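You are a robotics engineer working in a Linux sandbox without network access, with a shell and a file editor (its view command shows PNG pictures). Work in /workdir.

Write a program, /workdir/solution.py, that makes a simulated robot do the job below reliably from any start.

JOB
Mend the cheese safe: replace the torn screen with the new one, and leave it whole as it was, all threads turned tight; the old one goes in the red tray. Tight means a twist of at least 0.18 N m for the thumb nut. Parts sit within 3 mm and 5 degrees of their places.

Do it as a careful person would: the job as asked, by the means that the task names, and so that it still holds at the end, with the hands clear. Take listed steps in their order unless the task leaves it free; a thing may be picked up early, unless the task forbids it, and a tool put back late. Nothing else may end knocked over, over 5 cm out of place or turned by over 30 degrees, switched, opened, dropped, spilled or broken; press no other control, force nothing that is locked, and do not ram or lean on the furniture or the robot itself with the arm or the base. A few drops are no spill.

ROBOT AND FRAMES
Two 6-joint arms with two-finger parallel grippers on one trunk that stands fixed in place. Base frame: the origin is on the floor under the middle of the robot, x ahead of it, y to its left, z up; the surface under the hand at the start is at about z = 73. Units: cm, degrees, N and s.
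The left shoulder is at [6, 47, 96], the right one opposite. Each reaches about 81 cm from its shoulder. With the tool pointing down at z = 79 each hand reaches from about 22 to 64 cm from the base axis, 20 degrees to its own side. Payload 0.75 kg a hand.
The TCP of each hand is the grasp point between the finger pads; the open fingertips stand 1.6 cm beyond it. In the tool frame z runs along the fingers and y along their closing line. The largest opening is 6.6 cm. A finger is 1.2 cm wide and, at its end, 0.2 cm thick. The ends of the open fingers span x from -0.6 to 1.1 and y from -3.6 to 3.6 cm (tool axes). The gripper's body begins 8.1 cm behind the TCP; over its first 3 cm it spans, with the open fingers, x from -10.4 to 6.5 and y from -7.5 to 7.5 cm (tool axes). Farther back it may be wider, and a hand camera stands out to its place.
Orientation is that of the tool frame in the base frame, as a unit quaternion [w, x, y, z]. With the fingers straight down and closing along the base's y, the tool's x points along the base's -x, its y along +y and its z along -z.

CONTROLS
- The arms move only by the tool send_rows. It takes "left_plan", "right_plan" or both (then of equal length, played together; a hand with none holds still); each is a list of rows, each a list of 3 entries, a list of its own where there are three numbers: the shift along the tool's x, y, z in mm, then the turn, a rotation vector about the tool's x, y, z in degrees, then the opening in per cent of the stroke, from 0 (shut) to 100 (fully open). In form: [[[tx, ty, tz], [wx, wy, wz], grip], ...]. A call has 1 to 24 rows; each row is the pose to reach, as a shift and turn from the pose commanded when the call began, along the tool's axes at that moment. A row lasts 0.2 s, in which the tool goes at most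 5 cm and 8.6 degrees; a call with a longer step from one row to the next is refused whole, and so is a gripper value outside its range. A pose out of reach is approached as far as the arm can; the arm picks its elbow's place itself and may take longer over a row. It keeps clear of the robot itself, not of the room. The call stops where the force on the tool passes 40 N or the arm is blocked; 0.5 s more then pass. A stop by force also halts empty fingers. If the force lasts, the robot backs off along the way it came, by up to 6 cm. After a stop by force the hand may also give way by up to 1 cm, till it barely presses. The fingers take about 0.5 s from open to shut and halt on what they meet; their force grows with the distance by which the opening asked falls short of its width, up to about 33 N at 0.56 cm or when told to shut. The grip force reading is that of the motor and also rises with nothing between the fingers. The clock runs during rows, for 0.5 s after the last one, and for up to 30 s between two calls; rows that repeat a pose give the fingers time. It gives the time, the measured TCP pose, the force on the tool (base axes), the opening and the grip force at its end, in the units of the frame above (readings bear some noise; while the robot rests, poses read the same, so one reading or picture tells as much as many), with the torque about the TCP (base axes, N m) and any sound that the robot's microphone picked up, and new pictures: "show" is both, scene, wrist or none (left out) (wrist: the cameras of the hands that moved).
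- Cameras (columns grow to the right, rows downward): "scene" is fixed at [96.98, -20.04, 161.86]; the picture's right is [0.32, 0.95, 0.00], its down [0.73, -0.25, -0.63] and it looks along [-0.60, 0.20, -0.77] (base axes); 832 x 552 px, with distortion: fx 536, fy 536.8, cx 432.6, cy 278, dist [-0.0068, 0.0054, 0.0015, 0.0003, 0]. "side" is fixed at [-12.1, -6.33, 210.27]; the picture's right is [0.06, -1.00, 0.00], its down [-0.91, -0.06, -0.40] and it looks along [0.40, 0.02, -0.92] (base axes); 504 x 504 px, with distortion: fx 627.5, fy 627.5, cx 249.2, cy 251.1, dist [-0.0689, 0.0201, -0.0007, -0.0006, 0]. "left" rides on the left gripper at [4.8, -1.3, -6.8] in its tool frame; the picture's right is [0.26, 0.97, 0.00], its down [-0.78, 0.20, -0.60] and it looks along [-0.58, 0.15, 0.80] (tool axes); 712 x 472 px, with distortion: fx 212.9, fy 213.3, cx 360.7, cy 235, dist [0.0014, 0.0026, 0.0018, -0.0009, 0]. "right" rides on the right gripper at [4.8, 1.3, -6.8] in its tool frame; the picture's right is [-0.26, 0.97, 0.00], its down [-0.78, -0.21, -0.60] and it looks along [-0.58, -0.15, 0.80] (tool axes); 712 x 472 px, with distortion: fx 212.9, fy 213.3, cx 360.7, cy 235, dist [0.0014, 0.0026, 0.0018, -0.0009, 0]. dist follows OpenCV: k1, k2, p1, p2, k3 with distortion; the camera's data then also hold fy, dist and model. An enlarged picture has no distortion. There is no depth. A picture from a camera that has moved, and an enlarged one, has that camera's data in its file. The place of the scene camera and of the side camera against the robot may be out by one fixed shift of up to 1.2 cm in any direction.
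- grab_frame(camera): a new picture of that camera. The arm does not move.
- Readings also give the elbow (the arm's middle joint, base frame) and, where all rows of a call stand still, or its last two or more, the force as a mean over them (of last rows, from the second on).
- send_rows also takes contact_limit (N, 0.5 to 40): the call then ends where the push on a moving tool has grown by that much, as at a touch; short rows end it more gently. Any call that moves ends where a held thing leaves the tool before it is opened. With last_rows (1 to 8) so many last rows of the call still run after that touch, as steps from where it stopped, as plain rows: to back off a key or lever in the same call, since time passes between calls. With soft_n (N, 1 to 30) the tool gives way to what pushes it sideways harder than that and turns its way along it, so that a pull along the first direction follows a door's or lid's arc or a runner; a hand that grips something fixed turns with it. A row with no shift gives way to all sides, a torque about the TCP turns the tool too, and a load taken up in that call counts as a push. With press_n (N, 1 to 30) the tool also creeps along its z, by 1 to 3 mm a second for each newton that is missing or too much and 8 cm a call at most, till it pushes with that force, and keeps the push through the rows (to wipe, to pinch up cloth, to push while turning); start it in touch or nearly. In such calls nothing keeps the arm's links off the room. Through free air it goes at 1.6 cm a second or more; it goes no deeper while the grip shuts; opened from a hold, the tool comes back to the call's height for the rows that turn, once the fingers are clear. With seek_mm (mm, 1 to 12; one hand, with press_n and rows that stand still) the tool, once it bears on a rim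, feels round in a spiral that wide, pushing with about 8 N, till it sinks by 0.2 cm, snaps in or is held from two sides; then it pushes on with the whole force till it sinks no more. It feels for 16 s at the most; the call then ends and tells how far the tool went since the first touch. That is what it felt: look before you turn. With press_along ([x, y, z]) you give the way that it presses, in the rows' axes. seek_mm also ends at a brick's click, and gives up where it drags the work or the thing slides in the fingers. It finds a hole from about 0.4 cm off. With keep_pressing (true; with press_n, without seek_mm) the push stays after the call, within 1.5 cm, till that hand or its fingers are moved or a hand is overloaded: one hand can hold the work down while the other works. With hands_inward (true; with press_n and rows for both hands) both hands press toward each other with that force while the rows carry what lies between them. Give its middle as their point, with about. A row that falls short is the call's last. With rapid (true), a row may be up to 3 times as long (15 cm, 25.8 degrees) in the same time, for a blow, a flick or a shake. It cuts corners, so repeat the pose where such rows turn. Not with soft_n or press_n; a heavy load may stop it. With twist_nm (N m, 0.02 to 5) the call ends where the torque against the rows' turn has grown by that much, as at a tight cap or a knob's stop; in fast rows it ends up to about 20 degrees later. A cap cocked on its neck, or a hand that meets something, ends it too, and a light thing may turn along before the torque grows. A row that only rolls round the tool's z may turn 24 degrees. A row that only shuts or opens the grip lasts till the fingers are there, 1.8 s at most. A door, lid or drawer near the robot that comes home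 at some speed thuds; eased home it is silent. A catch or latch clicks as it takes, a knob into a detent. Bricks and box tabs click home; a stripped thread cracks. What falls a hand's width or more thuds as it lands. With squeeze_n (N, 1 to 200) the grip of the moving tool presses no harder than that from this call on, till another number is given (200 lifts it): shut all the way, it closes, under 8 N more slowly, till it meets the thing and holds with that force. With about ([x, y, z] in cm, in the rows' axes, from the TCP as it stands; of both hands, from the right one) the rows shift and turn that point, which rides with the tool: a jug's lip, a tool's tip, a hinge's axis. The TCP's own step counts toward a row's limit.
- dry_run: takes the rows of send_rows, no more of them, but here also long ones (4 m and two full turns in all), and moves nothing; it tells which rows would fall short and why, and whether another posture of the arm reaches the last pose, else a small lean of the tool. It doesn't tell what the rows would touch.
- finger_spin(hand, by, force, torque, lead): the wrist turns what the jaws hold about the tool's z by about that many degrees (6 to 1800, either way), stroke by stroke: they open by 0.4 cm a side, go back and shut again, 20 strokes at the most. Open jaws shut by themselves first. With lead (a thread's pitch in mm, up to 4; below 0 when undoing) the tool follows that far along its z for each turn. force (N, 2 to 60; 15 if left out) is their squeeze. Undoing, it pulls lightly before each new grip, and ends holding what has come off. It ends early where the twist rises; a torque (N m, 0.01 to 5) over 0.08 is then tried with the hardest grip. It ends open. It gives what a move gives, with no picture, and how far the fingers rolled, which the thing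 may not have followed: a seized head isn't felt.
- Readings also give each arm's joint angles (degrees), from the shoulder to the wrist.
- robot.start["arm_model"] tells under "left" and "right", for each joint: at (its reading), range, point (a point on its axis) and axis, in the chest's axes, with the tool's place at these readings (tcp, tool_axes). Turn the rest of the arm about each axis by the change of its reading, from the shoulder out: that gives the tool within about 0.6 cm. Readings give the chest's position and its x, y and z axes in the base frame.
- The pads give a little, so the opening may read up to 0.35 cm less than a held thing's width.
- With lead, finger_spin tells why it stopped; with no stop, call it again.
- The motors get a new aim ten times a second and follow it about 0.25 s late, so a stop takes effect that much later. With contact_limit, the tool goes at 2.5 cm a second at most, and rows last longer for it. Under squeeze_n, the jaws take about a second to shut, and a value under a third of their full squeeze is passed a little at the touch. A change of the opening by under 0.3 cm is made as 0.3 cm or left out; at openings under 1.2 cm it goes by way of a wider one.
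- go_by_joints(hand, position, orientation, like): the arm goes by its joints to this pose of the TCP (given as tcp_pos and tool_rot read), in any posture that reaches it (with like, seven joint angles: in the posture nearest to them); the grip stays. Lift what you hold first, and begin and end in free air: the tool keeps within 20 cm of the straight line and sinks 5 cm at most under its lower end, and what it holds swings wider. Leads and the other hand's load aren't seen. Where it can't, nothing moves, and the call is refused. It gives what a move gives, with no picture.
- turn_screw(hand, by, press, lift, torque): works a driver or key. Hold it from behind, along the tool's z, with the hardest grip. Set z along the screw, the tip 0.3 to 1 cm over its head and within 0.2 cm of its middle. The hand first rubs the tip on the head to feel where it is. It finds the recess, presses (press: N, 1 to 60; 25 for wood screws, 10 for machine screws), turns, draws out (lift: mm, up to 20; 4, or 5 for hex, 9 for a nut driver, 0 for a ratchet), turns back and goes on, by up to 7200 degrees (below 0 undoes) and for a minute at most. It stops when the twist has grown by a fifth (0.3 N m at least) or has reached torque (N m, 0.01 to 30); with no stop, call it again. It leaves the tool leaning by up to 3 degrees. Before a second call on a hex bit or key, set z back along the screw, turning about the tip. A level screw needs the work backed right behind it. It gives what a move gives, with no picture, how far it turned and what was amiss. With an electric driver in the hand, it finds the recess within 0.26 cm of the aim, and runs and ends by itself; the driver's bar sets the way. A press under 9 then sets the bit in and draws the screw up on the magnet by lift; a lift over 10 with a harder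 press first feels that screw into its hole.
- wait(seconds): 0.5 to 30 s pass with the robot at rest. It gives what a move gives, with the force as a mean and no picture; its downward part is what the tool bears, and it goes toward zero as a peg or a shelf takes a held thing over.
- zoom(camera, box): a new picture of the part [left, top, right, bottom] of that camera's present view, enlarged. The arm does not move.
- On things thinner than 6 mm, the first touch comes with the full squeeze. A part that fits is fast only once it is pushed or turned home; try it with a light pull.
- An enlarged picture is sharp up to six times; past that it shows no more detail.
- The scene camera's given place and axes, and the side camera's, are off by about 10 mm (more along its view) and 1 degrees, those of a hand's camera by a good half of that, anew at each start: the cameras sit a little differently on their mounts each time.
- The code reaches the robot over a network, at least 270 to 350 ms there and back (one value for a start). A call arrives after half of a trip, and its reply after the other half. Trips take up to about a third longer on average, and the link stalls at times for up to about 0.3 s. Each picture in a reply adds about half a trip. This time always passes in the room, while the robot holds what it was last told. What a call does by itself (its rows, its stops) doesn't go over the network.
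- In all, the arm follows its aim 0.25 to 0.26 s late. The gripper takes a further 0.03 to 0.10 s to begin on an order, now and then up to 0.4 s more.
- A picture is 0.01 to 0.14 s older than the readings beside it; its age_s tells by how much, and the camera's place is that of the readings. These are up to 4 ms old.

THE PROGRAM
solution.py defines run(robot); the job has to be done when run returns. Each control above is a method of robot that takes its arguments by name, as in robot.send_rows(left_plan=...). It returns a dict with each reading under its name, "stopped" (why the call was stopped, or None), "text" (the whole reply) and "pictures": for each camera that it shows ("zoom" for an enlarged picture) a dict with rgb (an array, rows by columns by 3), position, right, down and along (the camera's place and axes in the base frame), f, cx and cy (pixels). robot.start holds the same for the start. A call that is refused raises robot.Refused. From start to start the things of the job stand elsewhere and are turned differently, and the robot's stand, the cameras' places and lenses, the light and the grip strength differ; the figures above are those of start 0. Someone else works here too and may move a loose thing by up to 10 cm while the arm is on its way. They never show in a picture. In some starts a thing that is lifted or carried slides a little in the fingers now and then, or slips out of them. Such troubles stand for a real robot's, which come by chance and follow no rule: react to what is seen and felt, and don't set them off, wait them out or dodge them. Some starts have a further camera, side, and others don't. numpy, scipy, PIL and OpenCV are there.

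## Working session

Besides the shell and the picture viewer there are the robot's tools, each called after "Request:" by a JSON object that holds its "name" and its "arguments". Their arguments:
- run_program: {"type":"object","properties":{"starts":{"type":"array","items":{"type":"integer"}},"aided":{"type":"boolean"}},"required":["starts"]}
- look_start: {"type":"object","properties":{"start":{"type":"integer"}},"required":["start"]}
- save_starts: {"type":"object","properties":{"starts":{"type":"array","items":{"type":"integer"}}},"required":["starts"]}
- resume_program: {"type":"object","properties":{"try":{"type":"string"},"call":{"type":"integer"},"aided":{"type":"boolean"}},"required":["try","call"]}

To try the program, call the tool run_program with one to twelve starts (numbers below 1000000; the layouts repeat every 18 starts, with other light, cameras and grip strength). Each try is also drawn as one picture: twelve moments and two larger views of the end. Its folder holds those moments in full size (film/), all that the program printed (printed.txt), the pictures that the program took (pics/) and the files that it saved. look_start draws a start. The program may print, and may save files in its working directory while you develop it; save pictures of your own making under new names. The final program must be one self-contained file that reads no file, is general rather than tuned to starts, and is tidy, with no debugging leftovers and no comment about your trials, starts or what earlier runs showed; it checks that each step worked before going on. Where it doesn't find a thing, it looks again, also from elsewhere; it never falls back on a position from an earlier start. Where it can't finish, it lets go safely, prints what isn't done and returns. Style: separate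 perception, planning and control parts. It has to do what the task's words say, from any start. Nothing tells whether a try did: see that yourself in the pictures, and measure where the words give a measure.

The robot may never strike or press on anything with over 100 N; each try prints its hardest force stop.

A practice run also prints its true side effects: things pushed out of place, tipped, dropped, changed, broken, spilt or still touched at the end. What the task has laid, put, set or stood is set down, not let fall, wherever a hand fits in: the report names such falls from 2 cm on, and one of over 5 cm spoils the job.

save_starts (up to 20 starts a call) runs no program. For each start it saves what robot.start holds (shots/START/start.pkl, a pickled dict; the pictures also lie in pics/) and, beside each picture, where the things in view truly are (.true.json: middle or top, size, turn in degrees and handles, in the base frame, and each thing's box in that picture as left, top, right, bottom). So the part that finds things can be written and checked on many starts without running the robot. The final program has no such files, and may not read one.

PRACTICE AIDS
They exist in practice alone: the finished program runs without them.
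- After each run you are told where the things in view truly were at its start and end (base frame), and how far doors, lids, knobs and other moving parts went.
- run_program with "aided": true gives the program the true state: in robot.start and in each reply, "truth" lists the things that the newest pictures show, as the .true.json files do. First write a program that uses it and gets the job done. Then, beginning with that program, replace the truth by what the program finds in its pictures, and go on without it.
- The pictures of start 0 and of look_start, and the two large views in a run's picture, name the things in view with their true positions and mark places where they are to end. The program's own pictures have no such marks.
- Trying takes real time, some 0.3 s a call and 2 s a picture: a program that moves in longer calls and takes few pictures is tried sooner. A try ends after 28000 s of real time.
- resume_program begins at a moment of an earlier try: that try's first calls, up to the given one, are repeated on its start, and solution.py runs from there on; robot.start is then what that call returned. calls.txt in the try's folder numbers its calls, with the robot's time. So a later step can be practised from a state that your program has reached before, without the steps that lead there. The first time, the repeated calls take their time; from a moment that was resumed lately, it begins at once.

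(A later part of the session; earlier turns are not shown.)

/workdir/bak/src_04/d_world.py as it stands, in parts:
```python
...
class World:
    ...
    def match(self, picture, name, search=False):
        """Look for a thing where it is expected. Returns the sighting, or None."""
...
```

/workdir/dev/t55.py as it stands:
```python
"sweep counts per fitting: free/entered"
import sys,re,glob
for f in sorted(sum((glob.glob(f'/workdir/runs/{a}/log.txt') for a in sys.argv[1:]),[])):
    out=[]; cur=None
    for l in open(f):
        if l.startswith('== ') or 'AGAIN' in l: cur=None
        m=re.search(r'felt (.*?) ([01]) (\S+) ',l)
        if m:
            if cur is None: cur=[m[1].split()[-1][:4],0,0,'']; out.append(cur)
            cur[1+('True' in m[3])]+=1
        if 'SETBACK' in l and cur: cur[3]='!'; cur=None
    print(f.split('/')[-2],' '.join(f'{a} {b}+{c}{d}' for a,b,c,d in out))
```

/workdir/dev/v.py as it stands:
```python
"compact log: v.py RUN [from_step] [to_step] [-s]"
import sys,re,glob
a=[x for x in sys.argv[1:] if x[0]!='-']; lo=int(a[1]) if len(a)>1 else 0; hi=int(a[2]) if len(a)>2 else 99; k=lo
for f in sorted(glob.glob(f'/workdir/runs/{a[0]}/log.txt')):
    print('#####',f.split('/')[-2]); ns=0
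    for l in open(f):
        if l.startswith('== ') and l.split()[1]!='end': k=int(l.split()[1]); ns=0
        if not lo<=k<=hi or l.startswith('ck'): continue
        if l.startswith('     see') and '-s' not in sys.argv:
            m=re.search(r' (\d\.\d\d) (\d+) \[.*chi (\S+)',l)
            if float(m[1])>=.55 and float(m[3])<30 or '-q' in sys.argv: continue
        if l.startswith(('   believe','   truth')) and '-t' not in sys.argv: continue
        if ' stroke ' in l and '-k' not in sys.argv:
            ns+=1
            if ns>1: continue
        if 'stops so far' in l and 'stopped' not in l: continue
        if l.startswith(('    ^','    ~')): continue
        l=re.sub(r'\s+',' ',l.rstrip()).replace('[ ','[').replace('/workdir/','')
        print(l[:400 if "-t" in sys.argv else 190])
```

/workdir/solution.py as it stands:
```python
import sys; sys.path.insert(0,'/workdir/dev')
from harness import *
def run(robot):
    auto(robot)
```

Request:
{"name": "run_program", "arguments": {"starts": [223,232,225,216,219,230,231,218,226,220,221,229], "aided": true}}

```text
start 223: the program ran to its end; ended at 1951 s after 866 calls; force stops 0; side effects: none; picture: runs/038_start223/film.png
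truly, at the start (base frame, cm): cheese safe middle [42.9, 3.6, 81.8], turned -69.0 degrees; new screen middle [50.7, 31.7, 80.4], turned -74.0 degrees; fly screen middle [45.5, -3.4, 81.6], turned 21.0 degrees; fly screen middle [49.9, 6.2, 81.6], turned -69.0 degrees; fly screen middle [40.3, 10.5, 81.6], turned 21.0 degrees; safe roof middle [42.9, 3.6, 90.2], turned -69.0 degrees; thumb nut middle [33.0, 8.1, 90.0], turned -69.0 degrees; thumb nut middle [52.9, -1.0, 90.0], turned -69.0 degrees; torn screen middle [36.0, 1.0, 81.6], turned -69.0 degrees; scrap tray top [46.3, -22.8, 73.4], turned -103.0 degrees; red tray middle [46.3, -22.8, 74.2], turned -103.0 degrees; screen holder middle [50.7, 31.7, 74.5], turned -74.0 degrees
truly, at the end (base frame, cm): cheese safe middle [43.7, 3.1, 81.8], turned -72.0 degrees; new screen middle [36.7, 0.7, 81.6], turned -72.0 degrees; fly screen middle [46.0, -4.0, 81.6], turned 18.0 degrees; fly screen middle [50.8, 5.3, 81.6], turned -72.0 degrees; fly screen middle [41.5, 10.1, 81.6], turned 18.0 degrees; safe roof middle [43.8, 3.0, 90.2], turned -72.0 degrees; thumb nut middle [34.0, 8.0, 90.0], turned -24.0 degrees; thumb nut middle [53.5, -1.9, 90.0], turned 38.0 degrees; torn screen middle [47.4, -22.8, 73.7], turned -12.0 degrees; scrap tray top [45.8, -22.6, 73.4], turned -102.0 degrees; screen holder middle [50.6, 31.7, 74.5], turned -74.0 degrees; red tray middle [45.8, -22.6, 74.2], turned -102.0 degrees

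start 232: the program ran to its end; ended at 2414 s after 1193 calls; force stops 0; side effects: none; picture: runs/038_start232/film.png
truly, at the start (base frame, cm): cheese safe middle [42.5, 11.1, 81.8], turned -56.0 degrees; new screen middle [52.7, 38.9, 80.4], turned -65.0 degrees; fly screen middle [46.7, 5.0, 81.6], turned 34.0 degrees; fly screen middle [48.6, 15.3, 81.6], turned -56.0 degrees; fly screen middle [38.3, 17.3, 81.6], turned 34.0 degrees; safe roof middle [42.5, 11.1, 90.2], turned -56.0 degrees; thumb nut middle [31.7, 13.2, 90.0], turned -56.0 degrees; thumb nut middle [53.3, 9.1, 90.0], turned -56.0 degrees; torn screen middle [36.4, 7.0, 81.6], turned -56.0 degrees; scrap tray top [43.6, -19.1, 73.4], turned -126.0 degrees; screen holder middle [52.7, 38.9, 74.5], turned -65.0 degrees; red tray middle [43.6, -19.1, 74.2], turned -126.0 degrees
truly, at the end (base frame, cm): cheese safe middle [43.2, 12.5, 81.8], turned -54.0 degrees; new screen middle [37.2, 8.2, 81.6], turned -54.0 degrees; fly screen middle [47.6, 6.5, 81.6], turned 36.0 degrees; fly screen middle [49.2, 16.9, 81.6], turned -54.0 degrees; safe roof middle [43.1, 12.5, 90.2], turned -53.0 degrees; thumb nut middle [32.4, 14.1, 90.0], turned 117.0 degrees; thumb nut middle [54.0, 10.8, 90.0], turned 44.0 degrees; torn screen middle [43.2, -18.5, 73.7], turned -36.0 degrees; scrap tray top [43.6, -19.1, 73.4], turned -126.0 degrees; screen holder middle [52.6, 38.9, 74.5], turned -65.0 degrees; red tray middle [43.6, -19.1, 74.2], turned -126.0 degrees
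FAILED 10 screw the first nut back on Trouble('the first nut does not get tight')

start 225: the program ran to its end; ended at 2375 s after 1105 calls; force stops 0; side effects: none; picture: runs/038_start225/film.png
truly, at the start (base frame, cm): cheese safe middle [34.1, -3.8, 81.8], turned -80.0 degrees; new screen middle [49.1, 26.8, 80.4], turned -85.0 degrees; fly screen middle [35.4, -11.1, 81.6], turned 10.0 degrees; fly screen middle [41.3, -2.5, 81.6], turned -80.0 degrees; fly screen middle [32.8, 3.5, 81.6], turned 10.0 degrees; safe roof middle [34.1, -3.8, 90.2], turned -80.0 degrees; thumb nut middle [25.1, 2.5, 90.0], turned -80.0 degrees; thumb nut middle [43.0, -10.0, 90.0], turned -80.0 degrees; scrap tray top [35.6, -29.2, 73.4], turned -100.0 degrees; red tray middle [35.6, -29.2, 74.2], turned -100.0 degrees; screen holder middle [49.1, 26.8, 74.5], turned -85.0 degrees
truly, at the end (base frame, cm): cheese safe middle [34.0, -3.8, 81.8], turned -81.0 degrees; new screen middle [26.7, -5.0, 81.6], turned 99.0 degrees; fly screen middle [35.1, -11.1, 81.6], turned 9.0 degrees; fly screen middle [41.3, -2.6, 81.6], turned -81.0 degrees; fly screen middle [32.8, 3.5, 81.6], turned 9.0 degrees; safe roof middle [34.0, -3.8, 90.2], turned -81.0 degrees; thumb nut middle [25.1, 2.6, 90.0], turned 105.0 degrees; thumb nut middle [42.8, -10.3, 90.0], turned 138.0 degrees; torn screen middle [35.5, -29.3, 73.7], turned 83.0 degrees; scrap tray top [35.7, -29.1, 73.4], turned -100.0 degrees; red tray middle [35.7, -29.1, 74.2], turned -100.0 degrees; screen holder middle [49.1, 26.8, 74.5], turned -84.0 degrees

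start 216: the program ran to its end; ended at 2115 s after 1062 calls; force stops 0; side effects: none; picture: runs/038_start216/film.png
truly, at the start (base frame, cm): cheese safe middle [45.0, 12.9, 81.8], turned -84.0 degrees; new screen middle [61.1, 23.0, 80.4], turned -96.0 degrees; fly screen middle [45.7, 5.5, 81.6], turned 6.0 degrees; fly screen middle [52.3, 13.6, 81.6], turned -84.0 degrees; fly screen middle [44.2, 20.2, 81.6], turned 6.0 degrees; safe roof middle [45.0, 12.9, 90.2], turned -84.0 degrees; thumb nut middle [36.4, 19.7, 90.0], turned -84.0 degrees; thumb nut middle [53.5, 6.0, 90.0], turned -84.0 degrees; torn screen middle [37.6, 12.1, 81.6], turned -84.0 degrees; scrap tray top [55.4, -27.1, 73.4], turned 88.0 degrees; red tray middle [55.4, -27.1, 74.2], turned 88.0 degrees
truly, at the end (base frame, cm): cheese safe middle [46.7, 14.8, 81.8], turned -87.0 degrees; new screen middle [39.3, 14.4, 81.6], turned -87.0 degrees; fly screen middle [47.2, 7.4, 81.6], turned 3.0 degrees; fly screen middle [46.3, 22.2, 81.6], turned 3.0 degrees; safe roof middle [46.8, 14.8, 90.2], turned -87.0 degrees; thumb nut middle [38.6, 22.1, 90.0], turned 46.0 degrees; thumb nut middle [54.9, 7.5, 90.0], turned 33.0 degrees; torn screen middle [56.0, -26.9, 73.7], turned -2.0 degrees; scrap tray top [55.6, -27.1, 73.4], turned 88.0 degrees

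start 219: the program ran to its end; ended at 1613 s after 702 calls; force stops 0; side effects: none; picture: runs/038_start219/film.png
truly, at the start (base frame, cm): cheese safe middle [45.1, -0.1, 81.8], turned -109.0 degrees; new screen middle [57.4, 27.0, 80.4], turned -122.0 degrees; fly screen middle [42.6, -7.1, 81.6], turned -19.0 degrees; fly screen middle [52.1, -2.5, 81.6], turned -109.0 degrees; fly screen middle [47.5, 6.9, 81.6], turned -19.0 degrees; safe roof middle [45.1, -0.1, 90.2], turned -109.0 degrees; thumb nut middle [40.2, 9.7, 90.0], turned -109.0 degrees; thumb nut middle [49.9, -10.0, 90.0], turned -109.0 degrees; torn screen middle [38.1, 2.3, 81.6], turned -109.0 degrees; scrap tray top [58.2, -24.0, 73.4], turned -99.0 degrees; red tray middle [58.2, -24.0, 74.2], turned -99.0 degrees
truly, at the end (base frame, cm): cheese safe middle [45.5, -0.1, 81.8], turned -111.0 degrees; new screen middle [38.6, 2.6, 81.6], turned 69.0 degrees; fly screen middle [42.9, -7.1, 81.6], turned -21.0 degrees; fly screen middle [52.5, -2.7, 81.6], turned -111.0 degrees; fly screen middle [48.1, 6.8, 81.6], turned -21.0 degrees; safe roof middle [45.5, -0.1, 90.2], turned -111.0 degrees; thumb nut middle [41.0, 9.9, 90.0], turned 30.0 degrees; thumb nut middle [50.0, -10.1, 90.0], turned 75.0 degrees; torn screen middle [57.8, -23.9, 73.7], turned -9.0 degrees; scrap tray top [58.2, -24.0, 73.4], turned -99.0 degrees

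start 230: the program ran to its end; ended at 2384 s after 1054 calls; force stops 0; side effects: none; picture: runs/038_start230/film.png
truly, at the start (base frame, cm): cheese safe middle [39.7, 8.4, 81.8], turned -36.0 degrees; new screen middle [28.3, 30.8, 80.4], turned -37.0 degrees; fly screen middle [45.6, 4.0, 81.6], turned 54.0 degrees; fly screen middle [44.0, 14.3, 81.6], turned -36.0 degrees; fly screen middle [33.7, 12.7, 81.6], turned 54.0 degrees; safe roof middle [39.7, 8.4, 90.2], turned -36.0 degrees; thumb nut middle [28.8, 6.7, 90.0], turned -36.0 degrees; thumb nut middle [50.5, 10.1, 90.0], turned -36.0 degrees; torn screen middle [35.3, 2.4, 81.6], turned -36.0 degrees; scrap tray top [64.8, -14.4, 73.4], turned -43.0 degrees; screen holder middle [28.3, 30.8, 74.5], turned -37.0 degrees; red tray middle [64.8, -14.4, 74.2], turned -43.0 degrees
truly, at the end (base frame, cm): cheese safe middle [39.9, 9.4, 81.8], turned -39.0 degrees; new screen middle [35.3, 3.6, 81.6], turned -39.0 degrees; fly screen middle [45.7, 4.7, 81.6], turned 51.0 degrees; fly screen middle [44.6, 15.1, 81.6], turned -39.0 degrees; fly screen middle [34.2, 14.0, 81.6], turned 51.0 degrees; safe roof middle [40.0, 9.3, 90.2], turned -39.0 degrees; thumb nut middle [29.0, 8.2, 90.0], turned 5.0 degrees; thumb nut middle [50.8, 10.5, 90.0], turned 80.0 degrees; torn screen middle [65.6, -13.6, 73.7], turned 47.0 degrees; scrap tray top [65.0, -14.2, 73.4], turned -43.0 degrees; screen holder middle [28.3, 30.8, 74.5], turned -37.0 degrees

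start 231: the program ran to its end; ended at 1676 s after 796 calls; force stops 0; side effects: none; picture: runs/038_start231/film.png
truly, at the start (base frame, cm): cheese safe middle [43.1, 0.8, 81.8], turned -117.0 degrees; new screen middle [52.3, 30.4, 80.4], turned -76.0 degrees; fly screen middle [39.8, -5.8, 81.6], turned -27.0 degrees; fly screen middle [49.7, -2.6, 81.6], turned -117.0 degrees; fly screen middle [46.5, 7.4, 81.6], turned -27.0 degrees; safe roof middle [43.1, 0.8, 90.2], turned -117.0 degrees; thumb nut middle [39.8, 11.3, 90.0], turned -117.0 degrees; thumb nut middle [46.5, -9.6, 90.0], turned -117.0 degrees; torn screen middle [36.6, 4.2, 81.6], turned -117.0 degrees; scrap tray top [56.3, -24.7, 73.4], turned -80.0 degrees; screen holder middle [52.3, 30.4, 74.5], turned -76.0 degrees; red tray middle [56.3, -24.7, 74.2], turned -80.0 degrees
truly, at the end (base frame, cm): cheese safe middle [43.5, 0.8, 81.8], turned -121.0 degrees; new screen middle [37.2, 4.6, 81.6], turned -121.0 degrees; fly screen middle [39.7, -5.5, 81.6], turned -31.0 degrees; fly screen middle [49.9, -3.0, 81.6], turned -121.0 degrees; fly screen middle [47.4, 7.1, 81.6], turned -31.0 degrees; safe roof middle [43.6, 0.7, 90.2], turned -122.0 degrees; thumb nut middle [41.0, 11.4, 90.0], turned -4.0 degrees; thumb nut middle [46.1, -9.9, 90.0], turned 62.0 degrees; torn screen middle [56.2, -24.5, 73.7], turned 9.0 degrees; scrap tray top [56.3, -24.7, 73.4], turned -80.0 degrees; screen holder middle [52.6, 30.6, 74.5], turned -76.0 degrees

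start 218: the program ran to its end; ended at 1841 s after 813 calls; force stops 0; side effects: none; picture: runs/038_start218/film.png
truly, at the start (base frame, cm): cheese safe middle [43.8, -1.4, 81.8], turned -92.0 degrees; new screen middle [56.6, 30.7, 80.4], turned -98.0 degrees; fly screen middle [43.6, -8.8, 81.6], turned -2.0 degrees; fly screen middle [51.2, -1.6, 81.6], turned -92.0 degrees; fly screen middle [44.0, 6.0, 81.6], turned -2.0 degrees; safe roof middle [43.8, -1.4, 90.2], turned -92.0 degrees; thumb nut middle [36.3, 6.6, 90.0], turned -92.0 degrees; thumb nut middle [51.3, -9.4, 90.0], turned -92.0 degrees; torn screen middle [36.4, -1.2, 81.6], turned -92.0 degrees; scrap tray top [45.5, -25.1, 73.4], turned -88.0 degrees; screen holder middle [56.6, 30.7, 74.5], turned -98.0 degrees; red tray middle [45.5, -25.1, 74.2], turned -88.0 degrees
truly, at the end (base frame, cm): cheese safe middle [43.9, -1.4, 81.8], turned -90.0 degrees; new screen middle [36.5, -1.3, 81.6], turned -90.0 degrees; fly screen middle [43.9, -8.8, 81.6], turned 0.0 degrees; fly screen middle [51.4, -1.4, 81.6], turned -90.0 degrees; fly screen middle [43.9, 6.0, 81.6], turned -1.0 degrees; safe roof middle [44.0, -1.3, 90.2], turned -90.0 degrees; thumb nut middle [36.2, 6.4, 90.0], turned 117.0 degrees; thumb nut middle [51.6, -9.2, 90.0], turned 112.0 degrees; torn screen middle [45.0, -24.9, 73.7], turned 2.0 degrees; scrap tray top [45.6, -25.1, 73.4], turned -88.0 degrees; red tray middle [45.6, -25.1, 74.2], turned -88.0 degrees

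start 226: the program ran to its end; ended at 1670 s after 723 calls; force stops 0; side effects: none; picture: runs/038_start226/film.png
truly, at the start (base frame, cm): cheese safe middle [41.8, 6.5, 81.8], turned -125.0 degrees; new screen middle [52.7, 31.2, 80.4], turned -57.0 degrees; fly screen middle [37.6, 0.4, 81.6], turned -35.0 degrees; fly screen middle [47.9, 2.3, 81.6], turned -125.0 degrees; fly screen middle [46.1, 12.6, 81.6], turned -35.0 degrees; safe roof middle [41.8, 6.5, 90.2], turned -125.0 degrees; thumb nut middle [39.9, 17.3, 90.0], turned -125.0 degrees; thumb nut middle [43.8, -4.3, 90.0], turned -125.0 degrees; torn screen middle [35.8, 10.7, 81.6], turned -125.0 degrees; scrap tray top [54.5, -22.3, 73.4], turned -68.0 degrees; screen holder middle [52.7, 31.2, 74.5], turned -57.0 degrees
truly, at the end (base frame, cm): cheese safe middle [42.2, 6.3, 81.8], turned -126.0 degrees; new screen middle [36.1, 10.6, 81.6], turned -126.0 degrees; fly screen middle [37.8, 0.3, 81.6], turned -36.0 degrees; fly screen middle [48.1, 1.9, 81.6], turned -126.0 degrees; fly screen middle [46.5, 12.2, 81.6], turned -36.0 degrees; safe roof middle [42.2, 6.2, 90.2], turned -126.0 degrees; thumb nut middle [40.4, 17.1, 90.0], turned 78.0 degrees; thumb nut middle [43.9, -4.6, 90.0], turned 68.0 degrees; torn screen middle [54.7, -23.1, 73.7], turned 112.0 degrees; scrap tray top [54.5, -22.2, 73.4], turned -67.0 degrees; screen holder middle [52.7, 31.2, 74.5], turned -57.0 degrees

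start 220: the program ran to its end; ended at 1674 s after 733 calls; force stops 0; side effects: none; picture: runs/038_start220/film.png
truly, at the start (base frame, cm): cheese safe middle [40.3, 8.0, 81.8], turned -96.0 degrees; new screen middle [56.4, 15.2, 80.4], turned -88.0 degrees; fly screen middle [39.5, 0.6, 81.6], turned -6.0 degrees; fly screen middle [47.7, 7.2, 81.6], turned -96.0 degrees; fly screen middle [41.1, 15.4, 81.6], turned -6.0 degrees; safe roof middle [40.3, 8.0, 90.2], turned -96.0 degrees; thumb nut middle [33.5, 16.6, 90.0], turned -96.0 degrees; thumb nut middle [47.1, -0.6, 90.0], turned -96.0 degrees; torn screen middle [33.0, 8.8, 81.6], turned -96.0 degrees; scrap tray top [53.0, -28.4, 73.4], turned -106.0 degrees; screen holder middle [56.4, 15.2, 74.5], turned -88.0 degrees; red tray middle [53.0, -28.4, 74.2], turned -106.0 degrees
truly, at the end (base frame, cm): cheese safe middle [40.6, 7.5, 81.8], turned -97.0 degrees; new screen middle [33.3, 8.4, 81.6], turned -97.0 degrees; fly screen middle [39.8, 0.2, 81.6], turned -7.0 degrees; fly screen middle [48.0, 6.7, 81.6], turned -97.0 degrees; fly screen middle [41.4, 14.9, 81.6], turned -7.0 degrees; safe roof middle [40.6, 7.5, 90.2], turned -97.0 degrees; thumb nut middle [33.8, 16.1, 90.0], turned 127.0 degrees; thumb nut middle [47.4, -1.1, 90.0], turned -7.0 degrees; torn screen middle [53.6, -28.7, 73.7], turned -16.0 degrees; scrap tray top [53.3, -28.5, 73.4], turned -106.0 degrees

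start 221: the program ran to its end; ended at 1748 s after 803 calls; force stops 0; side effects: none; picture: runs/038_start221/film.png
truly, at the start (base frame, cm): cheese safe middle [45.6, 6.7, 81.8], turned -106.0 degrees; new screen middle [63.8, 23.2, 80.4], turned -87.0 degrees; fly screen middle [43.5, -0.4, 81.6], turned -16.0 degrees; fly screen middle [52.7, 4.7, 81.6], turned -106.0 degrees; safe roof middle [45.6, 6.7, 90.2], turned -106.0 degrees; thumb nut middle [40.2, 16.3, 90.0], turned -106.0 degrees; thumb nut middle [50.9, -2.9, 90.0], turned -106.0 degrees; torn screen middle [38.5, 8.7, 81.6], turned -106.0 degrees; scrap tray top [49.9, -25.6, 73.4], turned -113.0 degrees; red tray middle [49.9, -25.6, 74.2], turned -113.0 degrees
truly, at the end (base frame, cm): cheese safe middle [46.5, 6.3, 81.8], turned -110.0 degrees; new screen middle [39.6, 8.9, 81.6], turned -110.0 degrees; fly screen middle [43.9, -0.6, 81.6], turned -20.0 degrees; fly screen middle [53.4, 3.8, 81.6], turned -110.0 degrees; fly screen middle [49.1, 13.3, 81.6], turned -20.0 degrees; safe roof middle [46.5, 6.4, 90.2], turned -111.0 degrees; thumb nut middle [42.0, 16.3, 90.0], turned 77.0 degrees; thumb nut middle [51.1, -3.6, 90.0], turned 54.0 degrees; torn screen middle [50.1, -26.2, 73.7], turned 68.0 degrees; scrap tray top [50.0, -25.4, 73.4], turned -113.0 degrees; red tray middle [50.0, -25.4, 74.2], turned -113.0 degrees

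start 229: the program ran to its end; ended at 1679 s after 740 calls; force stops 0; side effects: none; picture: runs/038_start229/film.png
truly, at the start (base frame, cm): cheese safe middle [42.1, 2.7, 81.8], turned -77.0 degrees; new screen middle [47.4, 26.5, 80.4], turned -97.0 degrees; fly screen middle [43.8, -4.5, 81.6], turned 13.0 degrees; fly screen middle [49.3, 4.5, 81.6], turned -77.0 degrees; fly screen middle [40.4, 9.9, 81.6], turned 13.0 degrees; safe roof middle [42.1, 2.7, 90.2], turned -77.0 degrees; thumb nut middle [32.8, 8.5, 90.0], turned -77.0 degrees; thumb nut middle [51.5, -3.0, 90.0], turned -77.0 degrees; torn screen middle [34.9, 1.0, 81.6], turned -77.0 degrees; scrap tray top [41.8, -23.9, 73.4], turned -112.0 degrees; screen holder middle [47.4, 26.5, 74.5], turned -97.0 degrees; red tray middle [41.8, -23.9, 74.2], turned -112.0 degrees
truly, at the end (base frame, cm): cheese safe middle [42.2, 3.0, 81.8], turned -74.0 degrees; new screen middle [35.0, 1.0, 81.6], turned -74.0 degrees; fly screen middle [44.2, -4.1, 81.6], turned 16.0 degrees; fly screen middle [49.3, 5.1, 81.6], turned -74.0 degrees; fly screen middle [40.1, 10.2, 81.6], turned 16.0 degrees; safe roof middle [42.2, 3.0, 90.2], turned -74.0 degrees; thumb nut middle [32.6, 8.4, 90.0], turned 135.0 degrees; thumb nut middle [51.8, -2.3, 90.0], turned -16.0 degrees; torn screen middle [41.4, -24.3, 73.7], turned 69.0 degrees; scrap tray top [41.9, -23.7, 73.4], turned -112.0 degrees; red tray middle [41.9, -23.7, 74.2], turned -112.0 degrees; screen holder middle [47.4, 26.5, 74.5], turned -97.0 degrees
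```

```bash
cd /workdir && python dev/t55.py '038_*'; for r in runs/038_*; do echo "$r: $(grep -c SETBACK $r/log.txt) setbacks"; grep SETBACK $r/log.txt | cut -c1-150; done; python dev/v.py 038_start232 10 10 -q | grep -v ' ends \| felt ' | cut -c1-170 | head -60
```

```text
038_start216 scre 4+4 roof 10+0 nut 4+0 nut 4+0
038_start218 scre 17+21 roof 4+3 nut 4+0 nut 4+0
038_start219 scre 4+4 roof 5+4 nut 4+0 nut 5+0
038_start220 scre 4+4 roof 4+4 nut 4+0 nut 5+0
038_start221 scre 4+8 roof 4+3 nut 5+0 nut 5+0
038_start223 scre 15+28 roof 3+3 nut 4+0 nut 4+0
038_start225 scre 17+28! scre 17+28! scre 9+13 roof 10+3 nut 4+0 nut 4+0
038_start226 scre 5+4 roof 15+9 nut 5+0 nut 5+0
038_start229 scre 5+4 roof 4+4 nut 4+0 nut 4+0
038_start230 scre 19+26! scre 4+19 roof 4+9 nut 4+0 nut 4+0
038_start231 scre 5+4 roof 20+19 nut 4+0 nut 5+0
038_start232 scre 4+4 roof 9+14 nut 4+0 nut 4+0!
runs/038_start216: 0 setbacks
runs/038_start218: 0 setbacks
runs/038_start219: 0 setbacks
runs/038_start220: 0 setbacks
runs/038_start221: 0 setbacks
runs/038_start223: 0 setbacks
runs/038_start225: 2 setbacks
n449 t970.0 SETBACK Trouble('the new screen would not go into its place')
n628 t1379.3 SETBACK Trouble('the new screen would not go into its place')
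runs/038_start226: 0 setbacks
runs/038_start229: 0 setbacks
runs/038_start230: 3 setbacks
n499 t1178.2 SETBACK Trouble('the new screen would not go into its place')
n610 t1418.2 SETBACK Moved('the roof is not where it was')
n628 t1447.7 SETBACK Stopped('the left arm stopped in row 3 (left hand): the held thing left the tool; the commanded pose is now the measured one')
runs/038_start231: 0 setbacks
runs/038_start232: 5 setbacks
n1123 t2293.3 SETBACK Trouble('the first nut does not get tight')
n1142 t2325.5 SETBACK Trouble('the first nut does not get tight')
n1157 t2351.8 SETBACK Trouble('the first nut does not get tight')
n1172 t2378.4 SETBACK Trouble('the first nut does not get tight')
n1190 t2408.8 SETBACK Trouble('the first nut does not get tight')
##### 038_start232
== 10 screw the first nut back on n711 t1520.9 real 2973
n711 t1520.9 take first nut left -72.46 30
n720 t1534.7 grasp first nut left 2.48 32.7
n748 t1592.5 pushed -0.3 [0.03 0.02 0.03 0.07 -0.03 0.03] [1.9 -1.1 7.1]
n751 t1598.3 plan left 36 -111.37 -3.37
n769 t1639.2 stroke first nut 0.6 [0.02 -0.03 -0.3 ] 0.21 [-17.1 7.3 1.2] 2.45
 !! call 827 send_rows {'stopped': 'stopped in row 16 (left hand): the torque grew by the amount asked; the commanded pose is now the measured one'}
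n840 t1890.9 nip first nut 0.04 0.17 [-0. 0.14 0.06 0.04 0.02 -0.15 -0.13 0.03 0.16] 36
n853 t1909.1 nip first nut 0.04 0.17 [-0.01 0.03 0.08 0.18 0.09 0.15 0.07 0.05 -0.11] 36
n865 t1926.2 nip first nut 0.04 0.17 [0.19 0.08 0.02 -0. -0.14 -0.07 0.16 0.05 -0.07] 36
n872 t1936.9 nip first nut 0.04 0.17 [0.21 0.15 -0.02] 36
n884 t1953.0 nip first nut 0.05 0.17 [0.13 0.13 0.01 0.02 -0.07 -0.11 -0.04 0.09 0.01] 36
n896 t1970.4 nip first nut 0.05 0.17 [0.12 0.2 0.12 0.14 -0.07 -0.1 -0.07 0.08 0.06] 36
n902 t1980.2 nip first nut 0.05 0.17 [-0.06 0.23 0.12] 36
n914 t1996.2 nip first nut 0.05 0.17 [0.01 0.08 0.13 0.07 0.11 -0.08 -0.23 0.08 0.01] 36
n926 t2013.5 nip first nut 0.06 0.17 [-0.24 0.11 0.18 0.11 -0.01 -0.03 -0.16 -0.13 0.01] 36
n938 t2030.6 nip first nut 0.06 0.17 [-0.05 0.07 0.07 0.14 0.08 0. -0.1 -0. 0.02] 36
n953 t2050.8 nip first nut 0.06 0.17 [-0.13 0.03 0.05 0.11 0.08 -0.03 -0.04 -0.15 0.03] 36
n965 t2067.5 nip first nut 0.06 0.17 [-0.08 -0.04 0.1 0.09 0.02 0.1 -0.06 -0.18 -0.03] 36
n977 t2084.8 nip first nut 0.06 0.17 [-0.1 -0.12 0.09 0.03 0.05 0.02 -0.04 -0.12 -0.07] 36
 !! call 980 send_rows {'stopped': 'stopped in row 3 (left hand): the torque grew by the amount asked; the commanded pose is now the measured one'}
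n992 t2106.8 nip first nut 0.06 0.17 [0.06 -0.05 0.09 0.28 0.19 -0.04] 36
n1004 t2123.5 nip first nut 0.06 0.17 [-0.05 -0.08 -0.04 0.15 0.04 0.11 -0.13 -0.15 -0.04] 36
n1013 t2136.5 nip first nut 0.06 0.17 [0.02 -0.01 0. 0.17 0.23 -0.02] 36
n1025 t2153.2 nip first nut 0.07 0.17 [0.04 -0.12 -0.13 0.05 0.04 0.07 0.04 -0.07 -0.15] 36
 !! call 1028 send_rows {'stopped': 'stopped in row 3 (left hand): the torque grew by the amount asked; the commanded pose is now the measured one'}
n1043 t2178.7 nip first nut 0.07 0.17 [0.09 -0. -0.09 0.12 0.14 0.08 0.07 -0.08 -0.08] 36
n1055 t2195.5 nip first nut 0.06 0.17 [0.04 -0.01 -0.1 0.03 0.12 0.15 -0. -0.16 -0.22] 36
n1067 t2212.7 nip first nut 0.07 0.17 [0.04 0.01 -0.06 -0.03 -0.02 0.19 -0.04 -0.1 -0.11] 36
n1080 t2231.1 nip first nut 0.07 0.17 [0.1 0.01 -0.13 -0.06 0.09 0.16 0.01 -0.05 -0.08] 36
n1094 t2250.2 nip first nut 0.07 0.17 [0.12 -0.01 -0. -0.08 0.07 0.11 0.11 -0.01 -0.18] 36
n1106 t2267.3 nip first nut 0.06 0.17 [0.08 0.03 -0.22 -0.06 -0.17 0.11 0.04 -0.05 -0.16] 36
n1118 t2284.8 nip first nut 0.07 0.17 [0.12 0. 0.06 -0.13 -0.05 0.02 0.09 0.01 -0.12] 36
n1123 t2293.3 nip first nut 0.07 0.17 [0.26 0.11] 36
n1123 t2293.3 SETBACK Trouble('the first nut does not get tight')
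n1127 t2300.8 plan left 36 -107.04 -7.04
n1142 t2325.5 SETBACK Trouble('the first nut does not get tight')
n1145 t2331.1 plan left 36 -106.95 -6.95
n1157 t2351.8 SETBACK Trouble('the first nut does not get tight')
n1160 t2357.8 plan left 36 -106.93 -6.93
n1172 t2378.4 SETBACK Trouble('the first nut does not get tight')
n1175 t2384.5 plan left 36 -106.94 -6.94
n1190 t2408.8 SETBACK Trouble('the first nut does not get tight')
Traceback (most recent call last):
 File "dev/harness.py", line 110, in play
 try: job.attempt(step,*args) if hasattr(job,'attempt') else step(*args)
 ~~~~~~~~~~~^^^^^^^^^^^^
 File "src/i_job.py", line 52, in attempt
 return step(*args)
 File "src/i_job.py", line 379, in screw_on
 raise Trouble(f"the {nut} does not get tight")
core.Trouble: the first nut does not get tight
```

```bash
cd /workdir && cat dev/t41.py; python dev/t41.py 038_start232 | cut -c1-200 | tail -45
```

```text
"true nut turn (against the safe) between pictures while tightening"
import sys,os; sys.path.insert(0,'/workdir/dev'); os.chdir('/tmp')
from harness import *
for run in sorted(glob.glob(f'/workdir/runs/{sys.argv[1]}')):
    f=open(run+'/ops.pkl','rb'); U_(f).load(); T={}
    while True:
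        try: name,a,k,o,n,th=U_(f).load()
        except EOFError: break
        if th: T[n]=th
    L=[l.split() for l in open(run+'/log.txt') if re.match(r'n\d+ t\S+ (nip|stroke) ',l)]
    ns=np.array(sorted(T))
    def at(n,which):
        for m in ns[ns>n][:3]:
            sf=get(T[m],'cheese safe'); nuts=[t for t in get(T[m],'thumb nut') if t['centre'][2]>89]
            if sf and nuts:
                S=safe_frame(sf[0]); t=min(nuts,key=lambda t:norm(apply(inv(S),t['centre'])[:2]-which))
                if norm(apply(inv(S),t['centre'])[:2]-which)<2: return t['yaw']-sf[0]['yaw'],sf[0]['yaw']
    job=load(run.split('/')[-1]+'/ck_2')[1]; tr=get(T[ns[40]],'cheese safe') 
    print('##',run.split('_')[-1])
    for nut in ('second','first'):
        idx=[i for i,l in enumerate(L) if l[2]=='nip' and l[3]==nut]
        if not idx: continue
        which=job.studs[nut+' nut'][:2,3]
        if tr and abs(wrap(heading(job.world.pose('safe')[:3,0])-tr[0]['yaw']-90))>90: which=-which
        out=[]; prev=None
        for l in L[idx[0]-3:idx[-1]+1]:
            if l[3]!=nut: continue
            y=at(int(l[0][1:]),which)
            if y and prev:
                tw=max(map(float,re.findall(r'-?[\d.]+',' '.join(l[7:])))) if l[2]=='nip' else None
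                out.append(f"{l[2][0]}{-wrap(y[0]-prev[0]-(0 if l[2]=='nip' else -90))+(0 if l[2]=='nip' else 90):.0f}/{prev[1]-y[1]:.0f}"+(f'({tw})' if tw is not None else ''))
            prev=y
        print(' ',nut,' '.join(out))
## start232
  second s128/0 s128/0 n7/1(0.33) n25/0(0.35) n1/0(0.3) n2/-1(0.27)
  first s107/0 s108/1 n125/0(36.0) n13/1(36.0) n4/1(36.0) n2/-1(36.0) n1/1(36.0) n3/0(36.0) n0/0(36.0) n2/0(36.0) n1/0(36.0) n2/-1(36.0) n1/0(36.0) n2/0(36.0) n1/0(36.0) n0/-1(36.0) n2/0(36.0) n1/0(36
```

```bash
cd /workdir && python dev/v.py 038_start232 10 10 -q -k | grep ' stroke ' | cut -c1-120; python dev/v.py 038_start232 9 9 -q  | grep ' nip \| plan ' | cut -c1-120
```

```text
n769 t1639.2 stroke first nut 0.6 [0.02 -0.03 -0.3 ] 0.21 [-17.1 7.3 1.2] 2.45
n772 t1651.2 stroke first nut 0.57 [0.01 0.03 -0.3 ] 0.19 [-17.8 8.5 0.8] 2.5
n775 t1662.1 stroke first nut 0.53 [-0.01 0.03 -0.3 ] 0.17 [-17.5 6.1 0.1] 2.45
n778 t1674.7 stroke first nut 0.5 [-0.02 0.02 -0.3 ] 0.28 [-17.3 6.9 0.9] 2.48
n781 t1687.3 stroke first nut 0.47 [-0.01 0.03 -0.3 ] 0.21 [-16.9 6.6 1. ] 2.48
n784 t1700.2 stroke first nut 0.44 [0. 0.04 -0.3 ] 0.22 [-17.2 6.5 0. ] 2.45
n788 t1712.1 stroke first nut 0.42 [-0.04 -0.08 0. ] 0.02 [-17.7 7.6 0. ] 2.5
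n791 t1723.5 stroke first nut 0.39 [-0.06 -0.1 0. ] 0.11 [-18.2 7.6 -1.8] 2.45
n794 t1734.5 stroke first nut 0.36 [-0.06 -0.22 0. ] 0.1 [-16.4 6.2 -1.7] 2.48
n797 t1747.2 stroke first nut 0.33 [-0.07 -0.16 0. ] 0.15 [-16.6 7.6 -0.2] 2.48
n800 t1759.5 stroke first nut 0.3 [-0.09 -0.15 0. ] 0.16 [-16.4 6.9 -2.1] 2.45
n803 t1772.1 stroke first nut 0.27 [-0.09 -0.23 0. ] 0.22 [-15. 7.4 -2.8] 2.5
n806 t1784.7 stroke first nut 0.24 [-0.1 -0.29 0. ] 0.29 [-15.8 6.8 -1.8] 2.45
n809 t1797.2 stroke first nut 0.21 [-0.12 -0.23 0. ] 0.19 [-17.2 7.3 -1.1] 2.48
n812 t1809.7 stroke first nut 0.19 [-0.1 -0.27 0. ] 0.22 [-17.1 8.6 -1.3] 2.45
n815 t1820.8 stroke first nut 0.16 [-0.13 -0.23 0. ] 0.05 [-17.9 9. -1.2] 2.45
n818 t1833.8 stroke first nut 0.13 [-0.13 -0.22 0. ] 0.15 [-17.4 8. -1.9] 2.5
n821 t1845.3 stroke first nut 0.11 [-0.15 -0.24 0. ] 0.03 [-18.5 8.5 -1.9] 2.42
n824 t1857.5 stroke first nut 0.08 [-0.15 -0.3 0. ] 0.11 [-18.5 7. -2.2] 2.48
n601 t1283.4 plan left 0 -202.39 -74.39
n679 t1470.6 nip second nut 0.04 0.13 [0.26 0.33 0.3 0.19] 0
n691 t1486.4 nip second nut 0.02 0.13 [0.11 0.18 0.25 0.26 0.28 0.35 0.32 0.35 0.29] 0
n698 t1496.8 nip second nut 0.0 0.13 [0.24 0.3 0.21 0.15] 0
n705 t1506.8 nip second nut 0.0 0.13 [0.24 0.24 0.27 0.16] 0
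```

```bash
cd /workdir && cat > dev/t56.py <<'E'
"nip twists per nut"
import sys,re,glob,numpy as np
rows=[]
for f in sorted(sum((glob.glob(f'/workdir/runs/{a}/log.txt') for a in sys.argv[1:]),[])):
    D={}; side={}; last=None; S={}
    for l in open(f):
        m=re.match(r'n\d+ t\S+ plan (\w+) (\d+) (\S+) (\S+)',l)
        if m: last=m
        m=re.match(r'n\d+ t\S+ nip (\w+) nut (\S+) (\S+) \[(.*)\]',l)
        if m: D.setdefault(m[1],[]).append((float(m[3]),list(map(float,m[4].split())))); side[m[1]]=last
    for k,v in D.items():
        allv=np.concatenate([x[1] for x in v[1:]] or [v[0][1]]); p=side[k]
        rows.append((int(p[2]),f"{f.split('/')[-2]} {k:6s} {p[1]:5s} lean {p[2]:2s} yaw {float(p[4]):5.0f} fr {v[-1][0]:.2f} nips {len(v):2d} mean {allv.mean():.2f} sd {allv.std():.2f} max {allv.max():.2f}"))
for _,r in sorted(rows):
    print(r)
E
python dev/t56.py '036_*' '037_*' '038_*'
```

```text
036_start180 second left  lean 0  yaw   108 fr 0.19 nips  6 mean 0.22 sd 0.10 max 0.42
036_start181 second left  lean 0  yaw   106 fr 0.16 nips  9 mean 0.14 sd 0.10 max 0.35
036_start182 second left  lean 0  yaw    97 fr 0.15 nips  7 mean 0.18 sd 0.10 max 0.33
036_start183 first  right lean 0  yaw   190 fr 0.17 nips 20 mean 0.13 sd 0.09 max 0.35
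036_start183 second left  lean 0  yaw   103 fr 0.17 nips  4 mean 0.30 sd 0.07 max 0.42
036_start184 second left  lean 0  yaw   101 fr 0.14 nips  5 mean 0.31 sd 0.08 max 0.45
036_start185 second left  lean 0  yaw   108 fr 0.13 nips  4 mean 0.25 sd 0.08 max 0.40
036_start186 second left  lean 0  yaw    97 fr 0.15 nips  4 mean 0.24 sd 0.09 max 0.37
036_start188 first  right lean 0  yaw   194 fr 0.12 nips  9 mean 0.22 sd 0.10 max 0.38
036_start188 second left  lean 0  yaw    99 fr 0.16 nips  5 mean 0.26 sd 0.08 max 0.40
036_start190 second left  lean 0  yaw   109 fr 0.18 nips  8 mean 0.21 sd 0.09 max 0.42
036_start191 first  right lean 0  yaw   197 fr 0.17 nips  9 mean 0.21 sd 0.11 max 0.35
036_start191 second left  lean 0  yaw   103 fr 0.15 nips  6 mean 0.20 sd 0.10 max 0.38
037_start198 second left  lean 0  yaw   108 fr 0.17 nips  8 mean 0.20 sd 0.10 max 0.37
037_start201 first  right lean 0  yaw   190 fr 0.11 nips  8 mean 0.22 sd 0.13 max 0.41
037_start201 second left  lean 0  yaw   102 fr 0.17 nips 10 mean 0.21 sd 0.10 max 0.34
037_start202 second left  lean 0  yaw   103 fr 0.17 nips  5 mean 0.20 sd 0.09 max 0.31
037_start205 second left  lean 0  yaw    94 fr 0.14 nips  8 mean 0.19 sd 0.09 max 0.29
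037_start207 first  right lean 0  yaw   196 fr 0.15 nips  7 mean 0.16 sd 0.09 max 0.30
037_start207 second left  lean 0  yaw    82 fr 0.15 nips  5 mean 0.22 sd 0.08 max 0.35
037_start208 second left  lean 0  yaw   109 fr 0.17 nips  7 mean 0.22 sd 0.10 max 0.41
037_start210 first  left  lean 0  yaw   108 fr 0.16 nips  8 mean 0.14 sd 0.12 max 0.42
037_start210 second left  lean 0  yaw   -64 fr 0.17 nips  4 mean 0.24 sd 0.13 max 0.41
037_start211 second left  lean 0  yaw    95 fr 0.13 nips 10 mean 0.13 sd 0.08 max 0.29
037_start213 first  right lean 0  yaw   193 fr 0.16 nips  5 mean 0.20 sd 0.12 max 0.35
037_start213 second left  lean 0  yaw   104 fr 0.16 nips  5 mean 0.22 sd 0.08 max 0.38
037_start214 second left  lean 0  yaw   -71 fr 0.14 nips  4 mean 0.26 sd 0.11 max 0.42
037_start215 second left  lean 0  yaw    96 fr 0.17 nips  5 mean 0.17 sd 0.12 max 0.33
038_start216 second left  lean 0  yaw   108 fr 0.21 nips 16 mean 0.08 sd 0.10 max 0.26
038_start218 second left  lean 0  yaw    97 fr 0.17 nips  5 mean 0.23 sd 0.07 max 0.34
038_start219 second left  lean 0  yaw   103 fr 0.16 nips  5 mean 0.21 sd 0.10 max 0.34
038_start220 second left  lean 0  yaw   102 fr 0.13 nips  7 mean 0.21 sd 0.07 max 0.31
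038_start221 second left  lean 0  yaw   108 fr 0.13 nips  7 mean 0.20 sd 0.10 max 0.33
038_start223 second left  lean 0  yaw    95 fr 0.12 nips  5 mean 0.21 sd 0.12 max 0.35
038_start225 first  right lean 0  yaw   196 fr 0.12 nips  7 mean 0.18 sd 0.13 max 0.39
038_start225 second left  lean 0  yaw    82 fr 0.14 nips  5 mean 0.20 sd 0.12 max 0.37
038_start226 second left  lean 0  yaw   109 fr 0.17 nips  5 mean 0.19 sd 0.11 max 0.35
038_start229 second left  lean 0  yaw    96 fr 0.11 nips  4 mean 0.23 sd 0.10 max 0.36
038_start230 second left  lean 0  yaw   -74 fr 0.17 nips  7 mean 0.20 sd 0.10 max 0.41
038_start231 first  right lean 0  yaw   193 fr 0.15 nips  6 mean 0.21 sd 0.09 max 0.35
038_start231 second left  lean 0  yaw   104 fr 0.14 nips  8 mean 0.26 sd 0.09 max 0.38
038_start232 second left  lean 0  yaw   -74 fr 0.13 nips  4 mean 0.25 sd 0.07 max 0.35
036_start190 first  right lean 6  yaw   134 fr 0.15 nips  6 mean 0.22 sd 0.09 max 0.42
036_start194 first  left  lean 6  yaw    42 fr 0.14 nips  5 mean 0.28 sd 0.10 max 0.44
037_start208 first  right lean 12 yaw   130 fr 0.10 nips  3 mean 0.37 sd 0.06 max 0.48
038_start226 first  right lean 12 yaw   134 fr 0.10 nips  4 mean 0.29 sd 0.07 max 0.45
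038_start219 first  right lean 18 yaw   127 fr 0.07 nips  4 mean 0.34 sd 0.08 max 0.53
036_start194 second right lean 24 yaw   145 fr 0.10 nips  3 mean 0.26 sd 0.08 max 0.43
038_start230 first  left  lean 24 yaw    38 fr 0.13 nips  6 mean 0.26 sd 0.09 max 0.43
036_start182 first  right lean 30 yaw   113 fr 0.05 nips  3 mean 0.33 sd 0.13 max 0.54
038_start218 first  right lean 30 yaw   114 fr 0.03 nips  7 mean 0.24 sd 0.13 max 0.48
037_start202 first  right lean 36 yaw   115 fr 0.12 nips  9 mean 0.24 sd 0.11 max 0.49
037_start214 first  left  lean 36 yaw    -3 fr 0.06 nips  7 mean 0.27 sd 0.11 max 0.56
038_start216 first  left  lean 36 yaw   -39 fr 0.01 nips 13 mean 0.08 sd 0.13 max 0.47
038_start220 first  right lean 36 yaw   114 fr 0.09 nips  7 mean 0.26 sd 0.15 max 0.54
038_start232 first  left  lean 36 yaw    -3 fr 0.17 nips 25 mean 0.01 sd 0.10 max 0.28
036_start180 first  left  lean 42 yaw   -27 fr 0.15 nips 21 mean 0.01 sd 0.14 max 0.38
036_start181 first  right lean 42 yaw    81 fr -0.02 nips  4 mean 0.44 sd 0.10 max 0.55
036_start184 first  right lean 42 yaw   114 fr 0.06 nips  7 mean 0.30 sd 0.12 max 0.51
036_start185 first  right lean 42 yaw   106 fr 0.03 nips  6 mean 0.36 sd 0.13 max 0.56
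036_start186 first  right lean 42 yaw   101 fr -0.03 nips  4 mean 0.40 sd 0.08 max 0.50
037_start198 first  left  lean 42 yaw   -35 fr 0.10 nips  9 mean 0.12 sd 0.12 max 0.34
037_start205 first  right lean 42 yaw    91 fr -0.04 nips  5 mean 0.34 sd 0.08 max 0.55
037_start211 first  right lean 42 yaw   102 fr -0.03 nips  5 mean 0.43 sd 0.07 max 0.56
037_start215 first  right lean 42 yaw   107 fr 0.02 nips  4 mean 0.29 sd 0.08 max 0.44
038_start221 first  right lean 42 yaw   110 fr 0.10 nips 10 mean 0.12 sd 0.19 max 0.53
038_start223 first  right lean 42 yaw    95 fr 0.01 nips  3 mean 0.34 sd 0.11 max 0.48
038_start229 first  right lean 42 yaw    99 fr 0.03 nips  8 mean 0.19 sd 0.13 max 0.47
```

```bash
cd /workdir && grep -rn "twist_nm\|finger_spin" bak runs/0[012]*/solution.py dev --include=*.py | sed 's/^\([^:]*\):[0-9]*: */\1 /' | awk '{f=$1; $1=""; if(!s[$0]++) print f, $0}' | cut -c1-220 | head -30; grep -h " grasp " runs/03[678]*/log.txt | awk '{print $NF}' | sort -n | awk '{a[NR]=$1} END{print a[1],a[int(NR/10)],a[int(NR/2)],a[NR]}'; for r in runs/03[678]*; do echo -n "${r##*start}:$(grep -h ' grasp ' $r/log.txt | awk '{s+=$NF;n++} END{if(n)printf "%.1f",s/n}') "; done
```

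```text
bak/src_03/i_job.py  self.stroke(nut, plan, plan.yaws[-1], plan.yaws[0], home, twist_nm=0.12)
bak/src_10/i_job.py  self.stroke(nut, plan, plan.yaws[-1], plan.yaws[0], home, press, twist_nm=0.12)
runs/003_start0/solution.py  L.r=r=robot.finger_spin(hand='left',by=-360,lead=-1.5); L.rep('spin')
30.7 32.4 33.0 33.8
180:33.1 181:33.0 182:33.2 183:33.0 184:33.0 185:32.8 186:31.9 188:33.1 190:33.1 191:33.0 194:32.0 196:33.2 198:32.9 201:33.0 202:33.1 205:32.9 207:33.1 208:33.0 210:33.0 211:33.2 212:33.0 213:33.1 214:33.0 215:33.2 216:33.0 218:33.0 219:33.0 220:33.0 221:32.9 223:31.1 225:32.9 226:33.0 229:33.1 230:33.0 231:33.1 232:33.1 
```

```bash
cd /workdir && grep -h "torque grew" -c runs/03[678]*/log.txt | tr '\n' ' '; echo; sed -n '826,830p;979,982p' runs/038_start232/calls.txt | cut -c1-300; python dev/v.py 038_start218 7 7 -q | grep  ' ends \| felt ' | awk 'NR%2==1{a=$6" "$7" "$8} NR%2==0{$1="";$2="";print a,$0}' | cut -c1-110 | head -30
```

```text
2 2 2 3 2 1 2 2 2 2 2 0 2 2 2 2 2 2 2 2 0 2 2 1 2 1 2 2 2 2 2 2 1 2 2 3 
826 1862.8 s send_rows
827 1871.2 s send_rows
828 1872.8 s send_rows
829 1874.1 s send_rows
830 1877.7 s send_rows
979 2088.9 s send_rows
980 2090.8 s send_rows
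981 2092.4 s send_rows
982 2094.3 s send_rows
0 False 0.6   ends [-0.27 0.25 0.45 -0.22 0.2 1.6 ] visionerr [-0.06 -0.01 0.15]
0 False 0.3   ends [0.02 0.34 0.34 -0.02 0.3 1.46] visionerr [0. -0.03 0.13]
0 False -0.1   ends [-0.06 0.17 -0.28 -0.03 0.13 0.76] visionerr [-0.01 -0.06 0.07]
0 False -0.35   ends [-0.01 0.29 -0.24 0.02 0.24 0.95] visionerr [-0. -0.02 0.08]
0 False -0.55   ends [-0.15 0.3 -0.97 -0.17 0.25 0.21] visionerr [-0.03 -0.1 0.15]
0 True 0.3   ends [0.2 -0.32 0.14 0.21 -0.34 0.89] visionerr [-0.07 -0.02 0.15]
0 False 0.3   ends [0.16 0.11 0.29 0.11 0.07 1.35] visionerr [-0.02 -0.04 0.15]
0 False -0.1   ends [-0.01 0.28 -0.14 -0.09 0.24 0.94] visionerr [-0.04 -0.07 0.13]
0 False -0.35   ends [-0.03 0.22 -0.6 0. 0.18 0.52] visionerr [0. -0.05 0.09]
0 True 0.3   ends [-0.02 0. -0.67 -0. -0.04 0.4 ] visionerr [-0.08 -0.05 0.1 ]
0 True -0.1   ends [0.04 0.21 -0.74 -0.01 0.18 0.09] visionerr [-0.02 -0.02 0.11]
0 True -0.35   ends [-0.04 -0.02 -0.66 -0.04 -0.04 -0.02] visionerr [-0. -0.06 0.1 ]
0 True -0.55   ends [-0.04 -0.01 -0.65 0.04 -0.02 -0.04] visionerr [-0.06 -0.03 0.1 ]
0 True 0.6   ends [-0.05 -0.01 -0.37 -0.07 -0.08 0.95] visionerr [-0.07 0. 0.11]
0 True 0.3   ends [-0.02 -0.04 -0.2 0.02 -0.09 0.92] visionerr [-0. -0.02 0.09]
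0 True -0.1   ends [-0. -0.15 -0.06 -0.02 -0.16 0.4 ] visionerr [-0.06 -0.12 0.11]
0 False 0.3   ends [0.19 0.05 0.12 0.19 0.01 1.23] visionerr [-0.08 -0.05 0.1 ]
0 False -0.1   ends [-0.04 0.11 -0.35 -0.04 0.07 0.64] visionerr [-0.01 -0.03 0.07]
0 True 0.3   ends [-0.04 0.02 -0.83 0.03 -0.02 0.29] visionerr [-0.05 -0.08 0.06]
0 True -0.1   ends [-0.04 0. -0.83 0. -0.02 -0.04] visionerr [-0.07 -0.14 0.1 ]
0 True -0.35   ends [-0.05 -0.03 -0.61 -0.07 -0.05 -0. ] visionerr [-0.05 -0.09 0.14]
0 True -0.55   ends [-0.04 -0.04 -0.48 -0. -0.05 0.01] visionerr [-0.05 -0.05 0.11]
0 True 0.6   ends [0. -0.12 -0.05 -0. -0.17 1.09] visionerr [-0.02 -0.06 0.15]
0 False 0.3   ends [0.21 0.28 0.34 0.18 0.23 1.54] visionerr [-0.03 -0.1 0.07]
0 False -0.1   ends [0.08 0.07 0.11 -0.01 0.04 1.06] visionerr [-0. -0.07 0.12]
0 False -0.35   ends [-0.05 0.36 -0.36 -0.06 0.31 0.78] visionerr [-0.01 -0.08 0.14]
0 True 0.3   ends [-0.02 0.01 -0.72 0.06 -0.04 0.39] visionerr [0.04 -0.13 0.16]
0 True -0.1   ends [-0.01 -0.02 -0.57 -0. -0.04 0.25] visionerr [-0.06 -0.1 0.08]
0 True -0.35   ends [0.03 0.05 -0.8 0.06 0.03 -0.05] visionerr [-0.01 -0.1 0.12]
0 True -0.55   ends [0.08 -0.23 0.13 -0.03 -0.23 0.24] visionerr [-0.06 -0.07 0.13]
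```

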